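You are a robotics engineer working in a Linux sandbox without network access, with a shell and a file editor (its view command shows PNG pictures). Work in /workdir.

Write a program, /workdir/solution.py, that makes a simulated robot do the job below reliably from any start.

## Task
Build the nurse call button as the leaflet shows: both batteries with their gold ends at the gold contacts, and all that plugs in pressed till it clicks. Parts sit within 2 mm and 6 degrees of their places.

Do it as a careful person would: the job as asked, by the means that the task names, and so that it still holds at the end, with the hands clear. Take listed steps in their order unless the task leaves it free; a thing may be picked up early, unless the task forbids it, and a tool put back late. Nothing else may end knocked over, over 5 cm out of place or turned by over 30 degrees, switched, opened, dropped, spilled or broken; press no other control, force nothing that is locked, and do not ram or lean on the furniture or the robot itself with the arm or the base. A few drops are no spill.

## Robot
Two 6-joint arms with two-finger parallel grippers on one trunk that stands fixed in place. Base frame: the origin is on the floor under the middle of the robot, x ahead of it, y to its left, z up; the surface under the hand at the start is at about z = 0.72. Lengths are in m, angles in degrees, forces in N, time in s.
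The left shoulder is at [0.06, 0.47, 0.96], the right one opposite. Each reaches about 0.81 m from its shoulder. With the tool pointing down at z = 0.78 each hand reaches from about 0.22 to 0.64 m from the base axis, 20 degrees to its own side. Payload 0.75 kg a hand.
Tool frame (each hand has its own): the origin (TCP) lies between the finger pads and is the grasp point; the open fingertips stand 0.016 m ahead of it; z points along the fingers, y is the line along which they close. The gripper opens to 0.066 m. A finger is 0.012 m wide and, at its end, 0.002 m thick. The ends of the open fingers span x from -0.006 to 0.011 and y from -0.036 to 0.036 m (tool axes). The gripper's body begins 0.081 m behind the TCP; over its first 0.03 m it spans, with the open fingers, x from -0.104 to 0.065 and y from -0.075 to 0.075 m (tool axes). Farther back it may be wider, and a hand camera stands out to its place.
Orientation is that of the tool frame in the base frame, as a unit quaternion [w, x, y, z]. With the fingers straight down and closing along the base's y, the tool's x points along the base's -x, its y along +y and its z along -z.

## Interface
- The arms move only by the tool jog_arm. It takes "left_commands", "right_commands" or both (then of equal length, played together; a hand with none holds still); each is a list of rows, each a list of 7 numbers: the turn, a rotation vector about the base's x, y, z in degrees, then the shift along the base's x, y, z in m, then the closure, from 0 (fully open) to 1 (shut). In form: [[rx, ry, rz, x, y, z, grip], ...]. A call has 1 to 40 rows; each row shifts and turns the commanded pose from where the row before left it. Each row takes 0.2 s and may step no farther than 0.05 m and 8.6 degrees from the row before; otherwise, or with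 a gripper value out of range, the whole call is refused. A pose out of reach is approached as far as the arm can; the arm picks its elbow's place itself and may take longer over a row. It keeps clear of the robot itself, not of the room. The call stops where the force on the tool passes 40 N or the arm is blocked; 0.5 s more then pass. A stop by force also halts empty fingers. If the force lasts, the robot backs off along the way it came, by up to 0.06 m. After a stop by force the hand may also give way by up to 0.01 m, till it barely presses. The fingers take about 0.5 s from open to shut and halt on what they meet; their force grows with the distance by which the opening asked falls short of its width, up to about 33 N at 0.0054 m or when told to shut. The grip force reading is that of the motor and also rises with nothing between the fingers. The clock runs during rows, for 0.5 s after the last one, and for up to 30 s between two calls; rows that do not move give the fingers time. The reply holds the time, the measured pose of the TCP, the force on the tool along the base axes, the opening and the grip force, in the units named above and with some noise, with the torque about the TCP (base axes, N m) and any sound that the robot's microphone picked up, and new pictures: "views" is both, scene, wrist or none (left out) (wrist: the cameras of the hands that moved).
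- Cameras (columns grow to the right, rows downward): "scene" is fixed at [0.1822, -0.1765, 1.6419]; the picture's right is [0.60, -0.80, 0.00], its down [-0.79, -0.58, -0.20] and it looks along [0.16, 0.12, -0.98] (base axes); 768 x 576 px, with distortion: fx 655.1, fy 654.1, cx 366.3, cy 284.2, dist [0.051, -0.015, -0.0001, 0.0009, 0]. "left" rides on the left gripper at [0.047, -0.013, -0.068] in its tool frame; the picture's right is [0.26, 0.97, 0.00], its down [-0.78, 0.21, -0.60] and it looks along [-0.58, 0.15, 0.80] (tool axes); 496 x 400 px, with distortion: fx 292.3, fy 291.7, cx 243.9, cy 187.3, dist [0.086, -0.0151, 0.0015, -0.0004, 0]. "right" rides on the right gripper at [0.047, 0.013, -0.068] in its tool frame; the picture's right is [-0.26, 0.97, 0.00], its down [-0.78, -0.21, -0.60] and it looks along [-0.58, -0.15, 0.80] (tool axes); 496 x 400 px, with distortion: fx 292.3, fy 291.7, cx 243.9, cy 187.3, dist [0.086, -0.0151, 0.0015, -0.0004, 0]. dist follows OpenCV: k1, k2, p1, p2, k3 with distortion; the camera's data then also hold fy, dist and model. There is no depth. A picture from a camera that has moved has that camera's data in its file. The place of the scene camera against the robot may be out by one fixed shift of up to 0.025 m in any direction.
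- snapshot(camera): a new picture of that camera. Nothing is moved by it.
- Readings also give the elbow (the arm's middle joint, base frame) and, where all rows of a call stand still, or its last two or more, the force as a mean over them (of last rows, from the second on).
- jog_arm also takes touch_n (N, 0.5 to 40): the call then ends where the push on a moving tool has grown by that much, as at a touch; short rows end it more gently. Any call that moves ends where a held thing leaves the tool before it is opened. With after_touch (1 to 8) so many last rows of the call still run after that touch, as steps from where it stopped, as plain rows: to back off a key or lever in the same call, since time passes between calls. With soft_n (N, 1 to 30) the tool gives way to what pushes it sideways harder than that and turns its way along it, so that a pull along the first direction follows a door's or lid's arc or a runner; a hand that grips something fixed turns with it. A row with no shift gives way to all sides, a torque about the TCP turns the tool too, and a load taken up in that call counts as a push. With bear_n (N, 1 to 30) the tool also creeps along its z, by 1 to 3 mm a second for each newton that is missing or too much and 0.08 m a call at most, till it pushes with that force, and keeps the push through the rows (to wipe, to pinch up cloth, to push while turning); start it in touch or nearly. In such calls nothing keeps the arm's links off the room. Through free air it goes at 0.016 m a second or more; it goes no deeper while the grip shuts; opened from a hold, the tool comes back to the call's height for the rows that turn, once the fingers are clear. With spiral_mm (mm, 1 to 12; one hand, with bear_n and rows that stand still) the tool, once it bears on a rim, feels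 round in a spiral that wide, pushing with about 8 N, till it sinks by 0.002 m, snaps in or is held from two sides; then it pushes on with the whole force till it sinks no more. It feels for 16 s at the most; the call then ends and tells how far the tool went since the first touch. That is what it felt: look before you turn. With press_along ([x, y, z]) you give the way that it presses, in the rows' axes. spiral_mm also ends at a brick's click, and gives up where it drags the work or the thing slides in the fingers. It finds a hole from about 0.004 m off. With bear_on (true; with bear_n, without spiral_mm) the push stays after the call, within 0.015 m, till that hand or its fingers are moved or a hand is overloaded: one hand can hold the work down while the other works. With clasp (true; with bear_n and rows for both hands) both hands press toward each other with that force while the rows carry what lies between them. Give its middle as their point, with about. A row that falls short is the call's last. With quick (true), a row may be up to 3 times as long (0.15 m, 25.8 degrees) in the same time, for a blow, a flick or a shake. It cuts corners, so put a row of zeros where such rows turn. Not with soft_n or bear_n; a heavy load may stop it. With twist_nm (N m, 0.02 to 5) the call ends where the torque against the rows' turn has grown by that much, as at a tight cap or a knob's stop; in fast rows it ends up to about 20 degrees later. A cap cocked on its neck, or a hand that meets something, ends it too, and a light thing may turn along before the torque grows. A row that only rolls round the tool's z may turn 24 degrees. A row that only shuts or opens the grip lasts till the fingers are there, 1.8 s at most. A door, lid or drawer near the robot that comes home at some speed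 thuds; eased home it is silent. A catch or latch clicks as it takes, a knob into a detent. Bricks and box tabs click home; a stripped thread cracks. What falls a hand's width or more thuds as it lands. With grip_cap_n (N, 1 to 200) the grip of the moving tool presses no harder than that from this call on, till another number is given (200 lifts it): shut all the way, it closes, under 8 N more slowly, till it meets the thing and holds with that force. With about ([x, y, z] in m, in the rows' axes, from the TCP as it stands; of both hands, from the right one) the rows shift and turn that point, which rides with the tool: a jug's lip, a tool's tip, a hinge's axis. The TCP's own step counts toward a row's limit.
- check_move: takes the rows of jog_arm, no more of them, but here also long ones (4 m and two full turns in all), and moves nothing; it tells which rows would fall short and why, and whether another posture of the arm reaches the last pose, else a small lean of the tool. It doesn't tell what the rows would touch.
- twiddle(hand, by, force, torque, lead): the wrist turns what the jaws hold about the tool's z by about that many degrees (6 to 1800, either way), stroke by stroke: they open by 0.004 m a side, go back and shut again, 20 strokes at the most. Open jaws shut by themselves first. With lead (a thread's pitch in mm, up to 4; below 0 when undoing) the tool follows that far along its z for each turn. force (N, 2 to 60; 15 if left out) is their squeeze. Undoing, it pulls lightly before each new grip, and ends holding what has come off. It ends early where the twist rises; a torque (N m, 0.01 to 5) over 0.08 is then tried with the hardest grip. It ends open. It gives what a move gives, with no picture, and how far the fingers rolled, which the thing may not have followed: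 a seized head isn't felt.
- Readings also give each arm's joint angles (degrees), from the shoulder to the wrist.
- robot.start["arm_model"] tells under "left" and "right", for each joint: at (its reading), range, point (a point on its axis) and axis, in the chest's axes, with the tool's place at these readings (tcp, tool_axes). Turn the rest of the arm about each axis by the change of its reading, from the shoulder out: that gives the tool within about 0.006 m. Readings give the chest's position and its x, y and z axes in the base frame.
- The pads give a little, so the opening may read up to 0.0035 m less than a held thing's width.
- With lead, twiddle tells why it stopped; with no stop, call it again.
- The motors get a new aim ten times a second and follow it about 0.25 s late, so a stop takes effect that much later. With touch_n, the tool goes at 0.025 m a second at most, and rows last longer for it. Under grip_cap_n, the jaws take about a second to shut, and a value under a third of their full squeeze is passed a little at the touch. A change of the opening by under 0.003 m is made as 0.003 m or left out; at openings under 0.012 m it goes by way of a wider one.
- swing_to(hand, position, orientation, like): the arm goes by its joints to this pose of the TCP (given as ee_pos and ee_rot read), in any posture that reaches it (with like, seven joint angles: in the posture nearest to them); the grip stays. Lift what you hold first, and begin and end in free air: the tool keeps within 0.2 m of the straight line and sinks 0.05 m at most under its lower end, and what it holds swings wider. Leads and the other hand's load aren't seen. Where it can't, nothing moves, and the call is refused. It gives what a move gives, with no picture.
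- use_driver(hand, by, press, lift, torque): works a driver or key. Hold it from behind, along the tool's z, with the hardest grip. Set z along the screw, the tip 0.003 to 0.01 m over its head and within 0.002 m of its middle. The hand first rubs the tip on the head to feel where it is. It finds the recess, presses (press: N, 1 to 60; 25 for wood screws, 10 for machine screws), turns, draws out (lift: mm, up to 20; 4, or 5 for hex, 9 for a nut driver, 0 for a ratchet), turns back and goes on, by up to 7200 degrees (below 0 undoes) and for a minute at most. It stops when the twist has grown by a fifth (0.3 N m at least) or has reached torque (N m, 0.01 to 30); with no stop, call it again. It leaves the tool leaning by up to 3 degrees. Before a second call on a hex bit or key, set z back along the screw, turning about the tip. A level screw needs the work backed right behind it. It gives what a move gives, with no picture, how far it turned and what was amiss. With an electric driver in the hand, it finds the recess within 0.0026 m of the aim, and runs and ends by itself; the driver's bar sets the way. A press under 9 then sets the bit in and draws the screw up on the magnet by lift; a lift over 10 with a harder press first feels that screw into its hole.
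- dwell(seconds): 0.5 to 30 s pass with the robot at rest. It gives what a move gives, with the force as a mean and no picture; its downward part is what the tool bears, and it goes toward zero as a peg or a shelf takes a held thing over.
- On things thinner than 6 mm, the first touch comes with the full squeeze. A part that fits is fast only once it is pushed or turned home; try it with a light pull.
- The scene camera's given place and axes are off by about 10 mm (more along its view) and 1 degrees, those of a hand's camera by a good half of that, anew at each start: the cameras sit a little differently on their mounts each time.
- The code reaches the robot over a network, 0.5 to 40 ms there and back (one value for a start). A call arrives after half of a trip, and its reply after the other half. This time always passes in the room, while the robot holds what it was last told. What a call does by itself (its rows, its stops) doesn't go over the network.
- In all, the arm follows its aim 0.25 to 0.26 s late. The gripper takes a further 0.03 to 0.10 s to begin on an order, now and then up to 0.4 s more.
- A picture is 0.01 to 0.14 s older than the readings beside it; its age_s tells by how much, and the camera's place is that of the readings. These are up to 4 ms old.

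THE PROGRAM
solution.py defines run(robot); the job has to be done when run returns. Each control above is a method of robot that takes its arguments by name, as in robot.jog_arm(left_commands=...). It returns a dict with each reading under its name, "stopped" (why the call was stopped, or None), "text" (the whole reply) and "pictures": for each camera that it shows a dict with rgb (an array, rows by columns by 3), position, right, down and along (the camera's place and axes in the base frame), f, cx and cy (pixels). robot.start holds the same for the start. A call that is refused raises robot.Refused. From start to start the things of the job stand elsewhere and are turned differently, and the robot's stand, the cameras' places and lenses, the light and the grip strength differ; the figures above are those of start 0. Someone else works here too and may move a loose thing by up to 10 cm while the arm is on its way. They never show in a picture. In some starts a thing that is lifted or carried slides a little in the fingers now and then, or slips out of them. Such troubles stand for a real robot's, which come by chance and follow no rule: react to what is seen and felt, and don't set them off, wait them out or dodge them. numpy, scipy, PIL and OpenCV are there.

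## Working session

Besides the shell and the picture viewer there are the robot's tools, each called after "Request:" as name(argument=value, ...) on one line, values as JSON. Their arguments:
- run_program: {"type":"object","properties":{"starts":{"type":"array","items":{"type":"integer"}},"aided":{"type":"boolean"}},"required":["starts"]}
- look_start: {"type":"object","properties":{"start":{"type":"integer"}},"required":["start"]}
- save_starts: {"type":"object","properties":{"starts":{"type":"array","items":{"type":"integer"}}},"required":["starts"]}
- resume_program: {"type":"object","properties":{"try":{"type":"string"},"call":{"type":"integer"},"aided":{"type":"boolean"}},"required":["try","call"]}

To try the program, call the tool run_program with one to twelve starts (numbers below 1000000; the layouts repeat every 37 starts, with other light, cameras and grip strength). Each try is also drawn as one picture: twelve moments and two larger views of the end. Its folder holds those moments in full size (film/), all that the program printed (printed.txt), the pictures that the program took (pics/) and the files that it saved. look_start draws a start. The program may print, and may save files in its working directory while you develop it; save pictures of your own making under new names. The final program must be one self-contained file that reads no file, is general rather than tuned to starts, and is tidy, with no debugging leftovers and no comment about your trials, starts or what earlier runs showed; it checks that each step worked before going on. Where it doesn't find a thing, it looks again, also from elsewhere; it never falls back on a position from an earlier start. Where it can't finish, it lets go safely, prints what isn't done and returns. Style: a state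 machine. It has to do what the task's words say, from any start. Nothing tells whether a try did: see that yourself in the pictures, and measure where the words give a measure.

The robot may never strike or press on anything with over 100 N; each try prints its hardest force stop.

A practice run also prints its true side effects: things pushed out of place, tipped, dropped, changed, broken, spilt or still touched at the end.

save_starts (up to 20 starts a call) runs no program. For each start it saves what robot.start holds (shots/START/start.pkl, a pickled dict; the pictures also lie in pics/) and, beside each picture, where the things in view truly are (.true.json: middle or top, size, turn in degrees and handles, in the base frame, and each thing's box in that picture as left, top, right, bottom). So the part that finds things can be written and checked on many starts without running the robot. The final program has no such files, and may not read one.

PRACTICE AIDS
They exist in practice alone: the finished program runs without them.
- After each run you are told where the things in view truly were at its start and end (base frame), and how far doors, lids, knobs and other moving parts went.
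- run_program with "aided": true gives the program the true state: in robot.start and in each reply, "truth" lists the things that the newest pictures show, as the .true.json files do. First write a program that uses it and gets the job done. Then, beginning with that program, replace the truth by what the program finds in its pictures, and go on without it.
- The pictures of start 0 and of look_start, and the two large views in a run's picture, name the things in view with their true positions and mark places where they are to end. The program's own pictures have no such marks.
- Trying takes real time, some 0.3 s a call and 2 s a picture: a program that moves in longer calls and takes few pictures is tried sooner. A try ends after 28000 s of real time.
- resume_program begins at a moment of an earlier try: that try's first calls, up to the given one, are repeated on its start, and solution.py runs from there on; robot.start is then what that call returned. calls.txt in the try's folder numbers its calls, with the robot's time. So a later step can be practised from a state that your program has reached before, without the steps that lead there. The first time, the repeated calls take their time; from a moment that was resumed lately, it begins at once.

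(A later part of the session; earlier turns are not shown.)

```bash
cd /workdir && cat src/g_parts.py src/h_scene.py && cat devlog.py
```

```text
# ---------------------------------------------------------------- the parts, their places and how to hold them

class Grip:
    """A way to hold a part: the tool's pose in the part's frame, its fingertips `depth` beyond `point` (mm)."""

    def __init__(self, width, point, turn, depth, cost):
        self.tool = pose(np.array(point) * MM - turn @ (FINGERTIP - UP * depth * MM), turn)
        self.width, self.cost = width * MM, cost


def grips(width, point, yaws=(0,), lean=171, depth=0.0, cost=0.0, least=0):
    """Grips that close across the part's side, leaning from `least` to `lean` degrees from its axis."""
    pitches = [pitch * DEG for pitch in range(-lean, lean + 1, 9) if abs(pitch) >= least]
    return [Grip(width, point, rot_z(yaw * DEG) @ rot_y(pitch) @ DOWN, max(depth, 2 * abs(np.sin(pitch))), cost)
            for yaw in yaws for pitch in pitches]


def side_grips(width, height, yaws=(0,), depth=0.0):
    """Grips about the middle of an upright part's side, and higher ones for a leaning hand that is short of room."""
    higher = grips(width, (0, 0, height + 2), yaws, 54, cost=3, least=18)
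    return grips(width, (0, 0, height), yaws, depth=depth) + higher


def end_grips(height, yaws=(0,)):
    """Grips that close on the part's top and foot."""
    return [Grip(height, (0, 0, height / 2), rot_z(yaw * DEG) @ rot_x(roll * DEG) @ DOWN, depth, cost)
            for yaw in yaws for roll in (-90, 90) for depth, cost in ((2, 1.5), (0.5, 5))]


def presses(part, x):
    """The tool's poses, in the part's frame, that set the lowest edges of both fingertips on its top at x."""
    top = 1 - cast([(part.solids, pose())], np.array([x, part.straddle / 2, 1]), -UP[None])[0][0]
    return np.array([pose((x, 0, top), rot_z(yaw * DEG) @ rot_y(pitch * DEG) @ DOWN)
                     @ pose((3.5 * MM * np.clip(pitch / 12, -1, 1), 0, 0) - FINGERTIP)
                     for yaw in range(0, 360, 15) for pitch in range(-54, 55, 9)])


def turns(count, rot=rot_z):
    return np.array([pose(turn=rot(2 * np.pi * k / count)) for k in range(count)])


def tilted_turns(angles, alike):
    """For each angle, the turns that tilt a part by it and that differ by more than the part's `alike` turns."""
    known = np.zeros((0, 9))
    for angle in angles:
        fresh = []
        for R in (spin @ rot(angle * DEG) for rot in (rot_x, rot_y) for spin in turns(24)[:, :3, :3]):
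            if not len(known) or (known @ R.ravel()).max() < 1 + 2 * np.cos(8 * DEG):
                fresh.append(R)
                known = np.vstack([known, (R @ alike[..., :3, :3]).reshape(-1, 9)])
        yield angle, fresh


class Thing:
    """Something on the table. A part has its place in a host, the turns that leave it the same and its grips, and:

    entry     how far above its place it first meets the host, and from where on it stands there by itself (mm)
    clicks    whether it clicks in
    topples   whether it may lie otherwise than upright
    rolls     by how many degrees the jaws may stand askew to its flat sides
    straddle  how far apart the fingertips are that press it home (mm)
    in_hand   its solids as they show between the fingers
    lends     the grips by which its host can be taken once it is in
    """

    def __init__(self, name, solids, host=None, place=(0, 0, 0), alike=turns(1), holds=(), entry=(0, 0), clicks=True,
                 topples=True, rolls=(), straddle=8, in_hand=None, lends=()):
        self.name, self.solids, self.host, self.alike, self.grips = name, solids, host, alike, holds
        self.place, (self.entry, self.steady) = pose(np.array(place) * MM), np.array(entry) * MM
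        self.clicks, self.topples, self.rolls = clicks, topples, rolls
        self.straddle, self.in_hand, self.lends = straddle * MM, in_hand or solids, lends
        self.points = skin(solids, 4 * MM) if holds else skin(solids[:1], 40 * MM)
        self.centre = (self.points.min(0) + self.points.max(0)) / 2
        self.radius = norm(self.points - self.centre).max()
        self.paints = sorted({solid.paint for solid in solids[:2] if solid.style in (PLAIN, SHINY)} - {PAINT["hole"]})
        self.shiny = solids[0].style == SHINY
        self.known = self.sure = self.sought = self.seated = self.clicked = self.doubted = False
        self.flat, self.holder, self.leads, self.missed_at, self.unseen, self.setbacks = True, None, [], [], 1.0, 0


def job_things():
    """The work board, the leaflet, the back, and the parts in the leaflet's order."""
    top, on_post = BOARD_TOP, (6, 4.3)
    mat = Thing("work board", MAT)
    back = Thing("back", BACK, mat)
    board_grips = [grip for x in (-24, -12, 0, 12, 24) for grip in grips(36, (x, 0, 1), (0, 180), 45, 3, (x / 25) ** 2)]
    board_grips += grips(7, (-11, 0, 5), range(0, 360, 15), lean=45, depth=1, cost=2)
    board_grips += grips(6, (17, 0, 5), range(0, 360, 90), 45, 1, 2.5)
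    board_grips += grips(12, (40.5, -5, 5), (0, 180), 45, 1, 4)
    board = Thing("circuit board", BOARD, back, (-29, 0, 10), turns(1), board_grips, (6, 3),
                  clicks=False, topples=False, rolls=(4,))
    cover_grips = [grip for x in range(-54, 55, 18) for grip in grips(58, (x, 0, 19), (0, 180), 45, 2, (x / 25) ** 2)]
    cover = Thing("cover", COVER, back, (0, 0, PLATE), turns(1), cover_grips, (16, 4.5), topples=False, rolls=(5, 9))
    battery_grips = grips(14, (0, 0, 0), (0, 180), 72, 2) + grips(50, (0, 0, 0), (90, 270), 0, 3, 2)
    for x in (-12, 0, 12):
        battery_grips += grips(14, (x, 0, 2), (0, 180), 54, cost=3 + abs(x) / 6, least=27)
    return [
        mat, Thing("leaflet", LEAFLET, mat), back, board,
        Thing("buzzer", BUZZER, board, (-11, 0, top), turns(24), side_grips(16, 6) + end_grips(12), on_post,
              lends=grips(16, (-11, 0, top + 6), range(0, 360, 15), lean=45, cost=2)),
        Thing("lamp", LAMP, board, (-35, 0, top), turns(24), side_grips(13, 5) + end_grips(14), on_post,
              straddle=4.5, in_hand=LAMP_IN_HAND),
        Thing("radio", RADIO, board, (40.5, -5, top), turns(2),
              side_grips(20, 6) + side_grips(12, 6, (90,)) + end_grips(12, range(0, 180, 15)), on_post, rolls=(5, 9)),
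        Thing("switch", SWITCH, board, (17, 0, top), turns(4),
              side_grips(14, 5.5) + end_grips(14, range(0, 90, 15)), on_post, rolls=(5, 9)),
        *[Thing("battery", BATTERY, back, (53, y, 16), turns(36, rot_x), battery_grips, (11.5, 4.5),
                topples=False, straddle=4.5) for y in (12.5, -12.5)],
        cover,
        Thing("lens", LENS, cover, (-64.3, 0, COVER_TOP - 5), turns(24),
              side_grips(18, 10, depth=0.5) + end_grips(17), (5, 3.3)),
        Thing("key", KEY, cover, (-12, 0, COVER_TOP - 5), turns(24),
              side_grips(36, 10, depth=0.5) + end_grips(17), (5, 3.3))]


# ---------------------------------------------------------------- keeping track of the scene

class Scene:
    """Where the things are. A loose thing's pose is kept in the base frame, a held one's in its hand's, and one
    that is fast in its host goes with the host."""

    def __init__(self, rig):
        self.rig, self.belief = rig, rig.belief
        self.things = job_things()
        self.mat, self.leaflet, self.back, *self.parts = self.things
        self.board, self.cover = self.parts[0], self.parts[-1].host
        self.leaflet.place = pose(LEAFLET_PLACE)

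    def fast(self, thing):
        return thing is self.leaflet or thing.seated and thing.clicks

    def pose(self, thing):
        if self.fast(thing):
            return self.seat(thing)
        return thing.holder.tool() @ self.belief.value[thing] if thing.holder else self.belief.value[thing]

    def keys(self, thing):
        return self.keys(thing.host) if self.fast(thing) else [thing] + (thing.holder.keys[:-1] if thing.holder else [])

    def seat(self, part):
        return self.pose(part.host) @ part.place

    def centre(self, thing):
        return apply(self.pose(thing), thing.centre)

    def loose(self):
        return [part for part in self.parts if not part.seated and not part.holder]

    def bodies(self, *without):
        return [(t.solids, self.pose(t)) for t in self.things if t.known and t not in without] + [(PLATFORM, pose())]

    def obstacles(self, *without):
        margins = [(KEEP_OUT, self.pose(self.leaflet)), (MAT_BERTH, self.pose(self.mat))]
        return self.bodies(self.leaflet, *without) + margins

    def begin(self, mat):
        self.belief.define(self.mat, lambda: mat, [], spread((16, 16, 3), (0.1, 0.1, 1.5)))
        self.mat.known = self.leaflet.known = True
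        self.put(self.back, mat, spread((0.7, 0.7, 0.1), (0.1, 0.1, 0.5)))

    def put(self, thing, T, noise, on=None):
        """Takes the thing to lie at T, as surely as `noise` says against the thing `on` which it rests."""
        on = on or self.mat
        local = inv(self.pose(on)) @ T
        self.let_go(thing)
        self.belief.define(thing, lambda: self.pose(on) @ local, self.keys(on), noise)
        thing.known = True

    def take(self, arm, part, grip):
        """The part is now between the fingers, which have centred it and more or less turned it to face them."""
        self.belief.define(part, lambda: inv(arm.tool()) @ self.pose(part), arm.keys[:-1] + [part], 0)
        tips = grip.tool @ pose(FINGERTIP)
        held = self.belief.value[part] @ tips
        step = gap(pose(FINGERTIP), held) * (0, 1, 0, 0.6, 0, 1)
        self.belief.value[part] = nudge(held, step) @ inv(tips)
        self.belief.loosen(part, spread(0, (step[3] / DEG, 0, 0)))
        part.holder, arm.held = arm, part
        self.slide(part, 1)

    def slide(self, part, amount):
        """Allows for the held part having slid or turned between the fingers, by about `amount` millimetres."""
        H = self.belief.value[part]
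        lever = np.eye(6)
        lever[:3, 3:] = np.cross(np.eye(3), H[:3, 3] - FINGERTIP).T
        self.belief.loosen(part, lever @ spread((0.8, 0.25, 1), (0.3, 0.7, 0.4)) @ lever.T * amount ** 2)

    def let_go(self, part):
        if part.holder:
            self.belief.define(part, lambda: self.pose(part), self.keys(part), 0)
            part.holder.held = part.holder = None

    def jostle(self):
        """Allows for the work having shifted under a push."""
        for thing in (self.mat, self.back, self.board):
            if thing.known and not thing.holder:
                self.belief.loosen(thing, spread((0.8, 0.8, 0.03), (0.02, 0.02, 0.25)))

    def view(self, arm, picture=None):
        view = View(picture or self.rig.call("snapshot", camera=arm.side)["pictures"][arm.side])
        view.arm, view.camera = arm, arm.camera()
        view.fingers = finger_solids(arm.gap)
        if arm.calibrations < 3 and arm.opening == WIDEST:
            arm.calibrations += self.calibrate(view)
        view.hide([(view.fingers, arm.tool())])
        return view

    def look(self, arm, tries=3):
        """A new picture, tied to the work board, the back and the uppermost large part on it."""
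        view = self.view(arm)
        top = self.cover if self.cover.clicked or self.cover.seated else self.board
        marks = [self.mat, self.back] + [top] * int(top.seated)
        fits = [self.track(view, thing, tries) for thing in marks]
        for thing, result in zip(marks, fits):
            thing.doubted |= not thing.clicks and result.expected >= 60 and result.support < 0.3
        view.tied = any(result.good for result in fits)
        view.local = inv(self.pose(self.mat)) @ view.camera
        return view

    def survey(self, arm, tries=4):
        """The same, made ready for finding parts by their colours."""
        view = self.look(arm, tries)
        arm.purple = view.read_colours(self.bodies(), arm.purple)
        return view

    def measure(self, view, solids, others, locate, keys, tries, least, floor=0.15):
        """Fits solids to the picture, whose pose `locate` gives from the keys, and learns from it if they are there."""
        arm = view.arm
        camera = view.camera = arm.camera()
        frame, H = self.belief.linearise(lambda: camera @ inv(arm.camera()) @ locate(), {*arm.keys, *keys})
        doubt = H @ self.belief.cov @ H.T + spread(floor, 0.15)
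        prior = np.linalg.inv(doubt)
        points = apply(frame @ solids[0].frame, CUBE * solids[0].half)
        draws = np.random.default_rng(0).multivariate_normal(np.zeros(6), doubt, max(tries, 8))
        blur = np.median([norm(view.project(apply(nudge(frame, d) @ inv(frame), points)) - view.project(points))
                          for d in draws])
        reaches = [reach for reach in (24, 14, 8) if reach < 4 * blur + 1] + [5, 3, 2]
        best = Fit(frame)
        for k in range(tries):
            result = fit(view, solids, others, frame, prior, reaches, start=nudge(frame, 1.5 * draws[k] * (k > 0)))
            best = max(best, result, key=lambda option: option.merit)
            if k >= blur - 4 and (best.support > 0.8 or not best.expected):
                break
        step = gap(best.frame, frame)
        best.surprise = np.sqrt(step @ prior @ step)
        plain = best.support > 0.75 and best.found > 50
        enough = best.support >= (least if best.surprise < 2 else max(least, 0.5)) and best.found >= 10
        best.good = enough and (best.surprise < 6 or plain)
        if best.good:
            if best.surprise > 4:
                self.belief.doubt(H, step, prior)
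            pull = best.information @ step + (prior @ step if best.surprise <= 4 else 0)
            self.belief.update(H, best.information, pull, spread(floor, 0.15))
            view.camera = arm.camera()
        return best

    def track(self, view, thing, tries=6, least=0.5, glare=False):
        solids = thing.in_hand if thing.holder else thing.solids
        solids = in_glare(solids) if glare else solids
        solids, own, floor = (MAT + BACK[:1], self.back, 0.8) if thing is self.mat else (solids, thing, 0.15)
        others = self.bodies(thing, own) + [(view.fingers, view.arm.tool())]
        return self.measure(view, solids, others, lambda: self.pose(thing), self.keys(thing), tries, least, floor)

    def calibrate(self, view):
        """Finds how the camera sits on its hand from the outlines of the open fingers."""
        arm = view.arm
        backdrop = [([box("table", 0, 0, (300, 310), 3000, 3000)], arm.camera())]
        return self.measure(view, view.fingers, backdrop, arm.tool, [], tries=40, least=0.75).good


# ======== development only
import pickle,time,traceback,copy
np.set_printoptions(precision=1,suppress=True,linewidth=200)
LOG=open('log.txt','w'); SHOTS=[]; IDS=[]; STATE={'calls':0,'clock':0,'truth':{},'t0':time.time(),'setbacks':[]}
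NAMES={'circuit board':'circuit board','round buzzer':'buzzer','signal lamp':'lamp','radio module':'radio','push switch':'switch','battery cell':'battery','call unit cover':'cover','lamp lens':'lens','round call key':'key','call unit back':'back','call button leaflet':'leaflet'}
def log(*a): builtins.print("%4.0f"%STATE["clock"],*a,file=LOG,flush=True)
import builtins
def print(*a):
    log('PRINT',*a)
    if not a[0].startswith('Setback'): builtins.print(*a)
    else: STATE['setbacks'].append(a[0])
def g6(A,B):
    g=gap(A,B); return f'{g[:3]/MM} {g[3:]/DEG}'
_call=Rig.call
def call(self,control,**k):
    r=_call(self,control,**k); STATE['calls']+=1; STATE['clock']=r.get('clock',STATE['clock']); STATE['reply']=r
    if r.get('stopped') or r.get('heard') or 'out of reach' in r.get('text',''): log('   #%d'%STATE['calls'],r.get('stopped'),r.get('heard'),[l[:200] for l in r['text'].split('\n') if 'out of reach' in l])
    T=r.get('truth') or []
    for n in {t['name'] for t in T}: STATE['truth'][NAMES.get(n,n)]=[{k:v for k,v in t.items() if k!='box'} for t in T if t['name']==n]
    return r
Rig.call=call
def vs_truth(sc,part,T=None):
    tr=STATE['truth']; T=sc.pose(part) if T is None else T; c=apply(inv(sc.pose(sc.back)),apply(T,part.centre)); M=inv(sc.pose(sc.back))@T
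    s='U%s tilt %.0f yaw %.0f'%(c/MM,tilt(M)/DEG,np.arctan2(M[1,0],M[0,0])/DEG)
    if part.name in tr and 'back' in tr:
        b=tr['back'][0]; U=pose((*b['centre'][:2],.729),rot_z(b['yaw']*DEG)); t=min(tr[part.name],key=lambda t:norm(apply(inv(U),t['centre'])-c))
        s+=' | err %s tilt %s yaw %.0f'%((c-apply(inv(U),t['centre']))/MM,t['tilt'],(t['yaw']-b['yaw']+180)%360-180)
    return s
def snap(sc): return dict(poses={i:sc.pose(t) for i,t in enumerate(sc.things) if t.known},seated=[i for i,t in enumerate(sc.things) if t.seated])
_view=Scene.view
def view(self,arm,picture=None):
    v=_view(self,arm,picture); v.n=len(SHOTS); SHOTS.append(dict(call=STATE['calls'] if picture is None else 0,side=arm.side,gap=arm.gap,joints=arm.joints,camera=v.camera,tool=arm.tool(),fits=[],purple=arm.purple,truth=dict(STATE['truth']),**snap(self))); return v
Scene.view=view
_cal=Scene.calibrate
def cal(self,view):
    g=_cal(self,view); log('   fingers',view.arm.side,g); return g
Scene.calibrate=cal
_track=Scene.track
def track(self,view,thing,*a,**k):
    T=self.pose(thing); f=_track(self,view,thing,*a,**k); s=SHOTS[view.n]
    s.update(camera=view.camera,tool=view.arm.tool(),**snap(self)); s['fits'].append((self.things.index(thing),f.good,f.support))
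    if f.expected: log('   v%d %s'%(view.n,thing.name),'ok' if f.good else 'BAD','%d/%d s%.1f'%(f.found,f.expected,f.surprise),g6(f.frame,T))
    return f
Scene.track=track
_identify=identify
def identify(scene,part,views,spot):
    t=time.process_time(); g=_identify(scene,part,views,spot)
    IDS.append(dict(part=scene.things.index(part),views=[(v.n,v.local) for v in views],spot=spot,truth=dict(STATE['truth']),merit=g and g.merit,pose=g and g.pose,**snap(scene)))
    log('    id%d'%(len(IDS)-1),part.name,[v.n for v in views],'none' if g is None else 'merit %.2f odd %.2f sure %d %s'%(g.merit,g.oddness,g.sure,vs_truth(scene,part,g.pose)),'%.1fs'%(time.process_time()-t)); return g
_settle=Arm.settle
def settle(self,T,*a,**k):
    e0=apply(T,FINGERTIP)-apply(self.tool(),FINGERTIP); c=STATE['calls']; m=_settle(self,T,*a,**k); log('   settle',e0/MM,'->',m/MM,gap(T,self.tool())[3:]/DEG,STATE['calls']-c); return m
Arm.settle=settle
_press=Arm.press
def press(self,T,height,forces,done,*a):
    it=iter(forces)
    def d(h):
        log('     push',next(it,None),g6(self.tool()@pose(FINGERTIP),T@pose(FINGERTIP)),'F',np.array(STATE['reply'][self.side+'_force']),'gap %.1f'%(self.gap/MM)); return len(h) and done(h)
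    h=_press(self,T,height,forces,d,*a); d([]); return h
Arm.press=press
def story(pl):
    if not pl.steps: return '--'
    o=[]
    for k in range(len(pl.steps)):
        tb,h,p=pl.steps[k]
        if tb.choice[h,p] is None: o.append('held'); continue
        arm,g,T,play=pl.step(k); a=norm(rotvec(play))/DEG
        o.append((arm.side[0]+'w%.0f:'%(g.width/MM) if k%2==0 else '>')+'%d'%round(lean(T@g.tool@play)/DEG)+('~%d'%round(a) if a>1 else '')+('t%d'%round(tilt(T)/DEG) if k%2 and tilt(T)>2*DEG else '')+' '*(k%2))
    return ''.join(o)+'cost %.1f'%pl.cost
_plan=Plan.__init__
def plan_(self,*a):
    t=time.process_time(); _plan(self,*a); log('   plan',story(self),'%.1fs'%(time.process_time()-t))
Plan.__init__=plan_
def wrap(name):
    f=getattr(Job,name)
    def g(self):
        p=self.part; log('==' if name in('next_part','finish') else '-',name,p and p.name,self.arm.side,'#%d'%STATE['calls'],'cpu %.0f'%time.process_time(),vs_truth(self.scene,p) if p and p.known and name in('decide','deliver') else '',np.array(self.offset())/(MM,MM,DEG,DEG) if name=='decide' else '',g6(self.scene.belief.value[p]@self.grip.tool@pose(FINGERTIP),pose(FINGERTIP)) if p and p.holder else ''); return f(self)
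    setattr(Job,name,g)
for n in 'get_ready find_board survey next_part search examine decide plan pick deliver put_away set_down approach straighten inspect insert withdraw press check recover finish'.split(): wrap(n)
def dump():
    pickle.dump((SHOTS,IDS),open('shots.pkl','wb')); m='calls %d pics %d real %.0f cpu %.0f setbacks %d'%(STATE['calls'],len(SHOTS),time.time()-STATE['t0'],time.process_time(),len(STATE['setbacks'])); log(m); builtins.print(m)
def run(robot):
    try: Job(robot).run()
    except Exception: log(traceback.format_exc()); builtins.print('CRASH',traceback.format_exc()[-300:])
    dump()
```

```bash
cd /workdir && cat src/f_arm.py && cat t79.py && ls runs | tail -14
```

```text
# ---------------------------------------------------------------- the arms

UPPER_ARM, FOREARM, HAND = np.array([0.05955, 0, 0.3]), 0.3, 0.1998
DOWN = np.diag([-1.0, 1.0, -1.0])
JOINT_LOW, JOINT_HIGH = np.array([[-150, -60, 24, -125, 16, -168], [150, 67, 165, 125, 120, 168]]) * DEG
JOINT_SPARE = np.array([5, 1.3, 3, 10, 2, 2]) * DEG
JOINT_ERROR = np.array([0.9, 0.5, 0.5, 2.3, 1.0, 3.2]) * DEG
JOINT_SLACK = np.array([0.06, 0.05, 0.05, 0.2, 0.2, 0.2]) * DEG
STIFFNESS = np.array([43, 265, 227, 10, 37, 10.0])
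LEARNING = np.array([0.5, 0.4, 0.15, 0.1, 0.05, 0.1])
JOINT_SETS = np.array([(1, 1, 0, 0, 1, 0), (1, 1, 0, 1, 1, 1), (1, 1, 1, 1, 1, 1)])
LEAST_STEP = np.array([0.03, 0.05, 0.1, 0.2, 0.3, 0.3]) * DEG


class Trouble(Exception):
    """A step that did not work out; the job decides how to go on."""


class Slip(Trouble):
    """The held part has left the fingers."""


def arm_pose(shoulder, q, jacobian=False):
    turns = [rot_z(q[0])]
    for rot, angle in zip((rot_y, rot_y, rot_z, rot_y, rot_z), q[1:]):
        turns.append(turns[-1] @ rot(angle))
    elbow = shoulder + turns[1] @ UPPER_ARM
    wrist = elbow + turns[2][:, 2] * FOREARM
    T = pose(wrist + turns[5][:, 2] * HAND, turns[5])
    if not jacobian:
        return T
    axes = np.array([turn[:, k] for turn, k in zip(turns, (2, 1, 1, 2, 1, 2))])
    return np.c_[np.cross(axes, T[:3, 3] - np.array([shoulder, shoulder, elbow, wrist, wrist, wrist])), axes].T


def arm_joints(shoulder, T):
    """The elbow-up joint angles for one tool pose or a stack of them; the arm is stretched where it falls short."""
    R = T[..., :3, :3]
    x, y, z = np.moveaxis(T[..., :3, 3] - R[..., 2] * HAND - shoulder, -1, 0)
    upper, crank = norm(UPPER_ARM), np.arctan2(UPPER_ARM[0], UPPER_ARM[2])
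    bend = np.arccos(np.clip((x * x + y * y + z * z - upper ** 2 - FOREARM ** 2) / (2 * upper * FOREARM), -1, 1))
    waist = np.arctan2(y, x)
    lift = np.arctan2(np.hypot(x, y), z) - np.arctan2(FOREARM * np.sin(bend), upper + FOREARM * np.cos(bend))
    c, s, cp, sp = np.cos(waist), np.sin(waist), np.cos(lift + bend), np.sin(lift + bend)
    M = np.stack([np.stack(row, -1) for row in ((c * cp, s * cp, -sp), (-s, c, 0 * c), (c * sp, s * sp, cp))], -2) @ R
    return np.stack([waist, lift - crank, bend + crank, np.arctan2(M[..., 1, 2], M[..., 0, 2]),
                     np.arccos(np.clip(M[..., 2, 2], -1, 1)), np.arctan2(M[..., 2, 1], -M[..., 2, 0])], -1)


def sag(q):
    """How far each joint's command must lie from it to bear the arm's weight."""
    upper, fore = np.sin(q[1] + 0.196), np.sin(q[1] + q[2])
    return np.array([0, 0.4 - 0.44 * upper - 1.48 * fore, -0.5 * fore, 0, 0, 0]) * DEG


def friction(q):
    """How much farther it must lie to make the joint move."""
    return np.array([0.25, 0.31 + 0.55 * abs(np.sin(q[1] + 0.196)), 0.33, 0.14, 0.14, 0.25]) * DEG


class Arm:
    """One arm: where its tool and camera truly are, and moves that make up for its soft, sticky joints."""

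    def __init__(self, rig, side):
        self.rig, self.side, self.belief = rig, side, rig.belief
        start = rig.robot.start
        self.shoulder = start["chest position"] + start["arm_model"][side]["point"][1] @ np.array(start["chest axes"])
        self.keys = [(side, name) for name in ("stand", "errors", "slack", "mount")]
        self.stand, self.errors, self.slack, self.mount = self.keys
        self.belief.define(self.stand, lambda: pose(self.shoulder), [], spread((2.5, 2, 1.5), (0.2, 0.25, 0.1)))
        self.belief.define(self.errors, lambda: np.zeros(6), [], np.diag(JOINT_ERROR ** 2))
        self.belief.define(self.slack, lambda: np.zeros(6), [], np.diag(JOINT_SLACK ** 2))
        self.joints = None
        self.read(start)
        mount = inv(self.reading) @ View(start["pictures"][side]).read
        self.belief.define(self.mount, lambda: mount, [], spread((4.5, 4.5, 6), 0.5))
        self.command, self.anchored = self.reading, False
        self.opening, self.held = WIDEST, None
        self.drag, self.lead, self.urge = np.zeros(6), np.zeros((2, 6)), np.zeros(6)
        self.berth, self.calibrations = 4 * MM, 0
        self.purple = np.array([4.36, 0.01, 0.49], np.float32)

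    def read(self, reply):
        w, x, y, z = reply[self.side + "_ee_rot"]
        self.reading = pose(reply[self.side + "_ee_pos"], Rotation.from_quat((x, y, z, w)).as_matrix())
        joints = arm_joints(self.shoulder, self.reading)
        if self.joints is not None:
            self.belief.fade(self.slack, np.exp(-np.abs(joints - self.joints) / (12 * DEG)), JOINT_SLACK)
        self.joints, self.gap = joints, reply[self.side + "_finger_gap"]

    def error(self):
        return self.belief.value[self.errors] + self.belief.value[self.slack]

    def tool(self, joints=None):
        """Where the tool truly is, or would be at other joint readings."""
        return self.belief.value[self.stand] @ arm_pose(0, (self.joints if joints is None else joints) + self.error())

    def camera(self):
        return self.tool() @ self.belief.value[self.mount]

    def solve(self, T):
        """The joint readings at which the tool truly has the pose T."""
        return arm_joints(0, inv(self.belief.value[self.stand]) @ T) - self.error()

    def reach(self, T):
        """The same, kept within the joints' ranges."""
        return np.clip(self.solve(T), JOINT_LOW - JOINT_SPARE, JOINT_HIGH + JOINT_SPARE)

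    def anchor(self, T):
        """Swings to a pose in free air, which also tells exactly what the arm is commanded to do."""
        q = self.reach(T) + sag(self.reach(T))
        command = arm_pose(self.shoulder, q)
        x, y, z, w = Rotation.from_matrix(command[:3, :3]).as_quat()
        like = q / DEG * ((-1, 1, 1, -1, 1, -1) if self.side == "left" else 1)
        reply = self.rig.call("swing_to", hand=self.side, position=command[:3, 3].tolist(),
                              orientation=np.array([w, x, y, z]).tolist(), like=np.insert(like, 2, 0).tolist())
        self.command, self.anchored, self.drag = command, True, np.zeros(6)
        self.heed(reply)

    def heed(self, reply):
        """Raises what went wrong in a move; what the arm is commanded to do is then known only roughly."""
        short = "out of reach" in reply["text"]
        if not short and not reply["stopped"]:
            return
        self.command = arm_pose(self.shoulder, self.joints + sag(self.joints))
        self.anchored, self.drag = False, np.zeros(6)
        if "robot's body" in reply["text"]:
            self.berth += 2 * MM
        if self.held and "left the tool" in (reply["stopped"] or ""):
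            raise Slip(f"the part slipped out of the {self.side} hand")
        raise Trouble(f"the {self.side} arm " + ("fell short" if short else "was stopped"))

    def send(self, commands, openings=None):
        """Plays joint commands as rows, split where a step would be too long."""
        rows, q = [], arm_joints(self.shoulder, self.command)
        for k, target in enumerate(commands):
            self.opening = self.opening if openings is None else openings[k]
            closure = float(np.clip(1 - self.opening / WIDEST, 0, 1))
            for n in range(1, 99):
                poses = [self.command] + [arm_pose(self.shoulder, q + (target - q) * (i + 1) / n) for i in range(n)]
                steps = np.array([gap(b, a) for a, b in zip(poses, poses[1:])])
                if norm(steps[:, :3]).max() < 0.045 and norm(steps[:, 3:]).max() < 8.3 * DEG:
                    break
            rows += [[*(step[3:] / DEG).tolist(), *step[:3].tolist(), closure] for step in steps]
            self.command, q = poses[-1], target
        for first in range(0, len(rows), 40):
            self.heed(self.rig.call("jog_arm", views="none", **{self.side + "_commands": rows[first:first + 40]}))

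    def drive(self, q, push=0):
        """The command that brings the joints to q against weight and friction, and pushes down with `push` newtons."""
        lead = friction(q) + np.where(self.drag > 0, *self.lead)
        return q + sag(q) + lead * self.drag + self.urge - arm_pose(self.shoulder, q, True)[2] * push / STIFFNESS

    def follow(self, path, rest=1):
        """Moves through a list of joint readings."""
        commands, last, self.urge = [], self.joints, np.zeros(6)
        for q in path:
            self.drag = np.clip(self.drag + (q - last) / (0.1 * DEG), -1, 1)
            commands.append(self.drive(q))
            last = q
        self.send(commands + commands[-1:] * rest)

    def line(self, T, step=0.012):
        """Joint readings along the straight way to the pose T."""
        here = self.tool()
        way = gap(T, here)
        n = int(max(norm(way[:3]) / step, norm(way[3:]) / (6 * DEG))) + 1
        return [self.reach(nudge(here, way * (k + 1) / n)) for k in range(n)]

    def move(self, T, step=0.012):
        self.follow(self.line(T, step))

    def rise(self, height):
        self.move(raised(self.tool(), height), 0.006)

    def correct(self, T):
        """One small step toward the pose T; returns the joint readings aimed at. The arm aims its elbow and its
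        rolls coarsely, so they are left at rest where the other joints will do, and the elbow is urged on by what
        it has lately missed."""
        here, weights = self.tool(), 1 / np.r_[np.full(3, 0.1 * MM), np.full(3, 0.9 * DEG)]
        miss = gap(T @ pose(FINGERTIP), here @ pose(FINGERTIP)) * weights
        J = arm_pose(self.shoulder, self.joints + self.error(), True)
        J[:3] += np.cross(J[3:].T, here[:3, :3] @ FINGERTIP).T
        for used in JOINT_SETS:
            A = J * weights[:, None] * used
            step = np.linalg.solve(A.T @ A + np.eye(6) / (10 * DEG) ** 2, A.T @ miss)
            if norm(A @ step - miss) < 1:
                break
        goal = np.clip(self.joints + step, JOINT_LOW - JOINT_SPARE, JOINT_HIGH + JOINT_SPARE)
        self.drag = np.where(np.abs(step) > LEAST_STEP, np.sign(step), 0)
        self.send([self.drive(q) for q in (self.joints, goal, goal)])
        self.urge[2] = 0.7 * self.urge[2] + 0.5 * (goal - self.joints)[2]
        return goal

    def settle(self, T, tolerance, tries=12, upward=0.25):
        """Corrects until the fingertips are where the pose T puts them, learning each joint's friction in either
        direction on the way; returns the miss that is left. A miss in height counts by the share `upward`."""
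        lead = self.lead
        for attempt in range(tries + 1):
            miss = apply(T - self.tool(), FINGERTIP)
            near = norm(miss * (1, 1, upward)) < tolerance * (1 + attempt / 6 + (attempt / 9) ** 4)
            if attempt == tries or near and norm(gap(T, self.tool())[3:]) < 1.2 * DEG:
                break
            lesson = (self.correct(T) - self.joints) * LEARNING * np.array([self.drag > 0, -1.0 * (self.drag < 0)])
            self.lead = np.clip(self.lead + np.clip(lesson, -0.2 * DEG, 0.2 * DEG), -0.4 * DEG, 0.5 * DEG)
        if norm(miss) > 2.5 * MM:
            self.lead = lead
        return miss

    def descend(self, T, height):
        """Goes down to that height over the pose T in short steps, so that the wrist cannot run ahead of the arm."""
        for _ in range(int((self.tool() - T)[2, 3] / (2 * MM)) + 1):
            left = apply(self.tool() - T, FINGERTIP)[2] - height
            if left < MM:
                break
            self.correct(raised(T, height + max(left - 2 * MM, 0)))

    def press(self, T, height, forces, enough, play=1.5 * MM):
        """Goes down to that height over the pose T and pushes on, harder step by step, keeping the wrist from
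        bending and giving way sideways by `play`, until the fingertips' trail about T is `enough`; then takes the
        force off. Returns the trail."""
        bend, trail = np.zeros(6), np.zeros((0, 3))
        try:
            self.descend(T, height)
            for force in forces:
                trail = np.vstack([trail, apply(self.tool() - T, FINGERTIP)])
                if enough(trail):
                    break
                off = self.tool()[:3, 3] - T[:3, 3]
                level = pose(T[:3, 3] + np.r_[np.clip(off[:2], -play, play), off[2]], T[:3, :3])
                bend[3:] = np.clip(bend + 0.6 * (self.reach(level) - self.joints), -3 * DEG, 3 * DEG)[3:]
                self.drag = np.sign(self.reach(raised(level, -MM)) - self.reach(level)) * (1, 1, 1, 0, 0, 0)
                command = self.drive(self.reach(raised(level, -MM)), force) + bend
                command = np.clip(command, JOINT_LOW - 2 * JOINT_SPARE, JOINT_HIGH + 2 * JOINT_SPARE)
                self.send([(command + arm_joints(self.shoulder, self.command)) / 2] + [command] * 3)
        except Slip:
            raise
        except Trouble:
            pass
        self.drag = np.zeros(6)
        self.send([self.drive(self.joints, 2)] * 2)
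        return trail

    def grip(self, opening, pace=0.0032):
        steps = np.linspace(self.opening, opening, max(int(abs(opening - self.opening) / pace), 1) + 1)[1:]
        self.send([arm_joints(self.shoulder, self.command)] * (len(steps) + 1), [*steps, opening])


class Rig:
    """The robot: passes calls on, keeps both arms' readings and notes when it hears a click."""

    def __init__(self, robot):
        self.robot, self.belief, self.heard_click = robot, Belief(), False
        self.arms = [Arm(self, side) for side in ("left", "right")]

    def call(self, control, **arguments):
        try:
            reply = getattr(self.robot, control)(**arguments)
        except self.robot.Refused as refusal:
            raise Trouble(f"{control} was refused: {refusal}") from refusal
        for arm in self.arms:
            if arm.side + "_ee_pos" in reply:
                arm.read(reply)
        self.heard_click |= any(word in str(reply.get("heard")) for word in ("snap", "click"))
        return reply
import pickle,os,re,sys,collections,numpy as np
import dev
def series(run):
    S,I=pickle.load(open(f'runs/{run}/shots.pkl','rb')); L=open(f'runs/{run}/log.txt').read()
    ev=[(int(m[3]),m[1][0]+':'+m[2][:3]) for m in re.finditer(r'- (insert|press) (\w+)(?: board)? \w+ #(\d+)',L)]
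    out=[]; last=None
    for s in S:
        T=s['truth']
        if 'buzzer' not in T: continue
        z=[round(1000*T[k][0]['centre'][2])-b for k,b in (('buzzer',747),('lamp',748),('radio',747),('switch',748)) if k in T]
        z=''.join(str(v) if 0<=v<4 and i+4 in s['seated'] else '.' for i,v in enumerate(z))
        if z!=last: out.append((s['call'],'['+z+']'))
        last=z
    return ' '.join(t for _,t in sorted(ev+out))
if __name__=='__main__':
    for run in sys.argv[1:]: print(run,series(run))
046_start182
047_start175
048_start188
048_start192
048_start196
048_start200
048_start205
048_start210
048_start211
048_start212
048_start217
048_start218
048_start219
048_start221
```

```bash
cd /workdir && grep -E "^ *[0-9]+ (==|PRINT)" runs/048_start192/log.txt | cut -c1-110 | head -120
```

```text
 111 == next_part work board right #19 cpu 97   
 131 == next_part cover right #21 cpu 119   
 222 PRINT Setback: the lamp is not where it was.
 239 == next_part lamp right #32 cpu 175   
 323 == next_part circuit board left #76 cpu 199   
 416 == next_part buzzer left #119 cpu 218   
 495 PRINT Setback: the lamp is not where it was.
 516 == next_part lamp right #129 cpu 295   
 654 PRINT Setback: the lamp is not where it was.
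 657 == next_part lamp left #146 cpu 386   
 662 PRINT Setback: the lamp is not where it was.
 668 == next_part lamp left #149 cpu 391   
 739 PRINT Setback: the lamp is not where it was.
 746 == next_part lamp left #158 cpu 448   
 850 PRINT Setback: the lamp is not where it was.
 870 == next_part lamp right #170 cpu 534   
 923 PRINT Setback: the lamp is not where it was.
 941 == next_part lamp right #179 cpu 594   
1012 PRINT Setback: the lamp is not where it was.
1030 == next_part lamp left #190 cpu 657   
1101 PRINT Setback: the lamp is not where it was.
1101 == next_part lamp left #200 cpu 725   
1201 PRINT Setback: the lamp is not where it was.
1217 == next_part lamp right #216 cpu 770   
1263 PRINT Setback: the lamp is not where it was.
1263 == next_part lamp left #225 cpu 809   
1341 PRINT Setback: the lamp is not where it was.
1359 == next_part lamp right #237 cpu 850   
1386 PRINT Setback: the lamp is nowhere to be seen.
1386 == next_part lamp right #243 cpu 878   
1406 PRINT Setback: the lamp is not where it was.
1416 == next_part lamp left #247 cpu 888   
1475 PRINT Setback: the lamp is not where it was.
1491 == next_part lamp left #258 cpu 929   
1560 PRINT Setback: the lamp is not where it was.
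1576 == next_part lamp right #270 cpu 969   
1653 PRINT Setback: the lamp is not where it was.
1653 == next_part lamp right #286 cpu 1013   
1724 PRINT Setback: the lamp is not where it was.
1724 == next_part lamp right #296 cpu 1054   
1791 PRINT Setback: the lamp is not where it was.
1791 == next_part lamp right #310 cpu 1078   
1829 PRINT Setback: the lamp is not where it was.
1846 == next_part lamp left #320 cpu 1104   
1868 PRINT Setback: the lamp is not where it was.
1868 == next_part lamp right #329 cpu 1122   
1920 PRINT Setback: the lamp is not where it was.
1935 == next_part lamp left #339 cpu 1151   
2008 PRINT Setback: the lamp is not where it was.
2008 == next_part lamp left #351 cpu 1221   
2029 == next_part circuit board left #353 cpu 1222   
2062 PRINT Setback: the lamp is not where it was.
2078 == next_part lamp left #362 cpu 1257   
2100 PRINT Setback: the lamp is not where it was.
2107 == next_part lamp left #371 cpu 1270   
2281 == next_part lamp left #446 cpu 1322   
2499 == next_part radio right #555 cpu 1358   
2579 == next_part switch left #592 cpu 1364   
2654 == next_part battery right #635 cpu 1375   
2757 == next_part battery right #703 cpu 1384   
2759 == next_part circuit board right #705 cpu 1385   
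2772 == next_part buzzer left #708 cpu 1386   
2775 == next_part lamp left #710 cpu 1386   
2777 PRINT Setback: no hand can take the radio as it lies.
2779 == next_part radio left #713 cpu 1387   
2780 PRINT Setback: no hand can take the radio as it lies.
2782 == next_part radio left #716 cpu 1388   
2784 PRINT Setback: no hand can take the radio as it lies.
2785 == next_part radio left #719 cpu 1389   
2787 == next_part radio left #721 cpu 1390   
2789 == next_part switch left #723 cpu 1390   
2802 == next_part battery right #726 cpu 1391   
2804 == next_part battery right #728 cpu 1392   
2910 == next_part cover right #792 cpu 1403   
3000 == next_part lens left #836 cpu 1414   
3141 == next_part key left #918 cpu 1426   
3141 == finish key left #918 cpu 1426   
3149 PRINT The call button is built.
```

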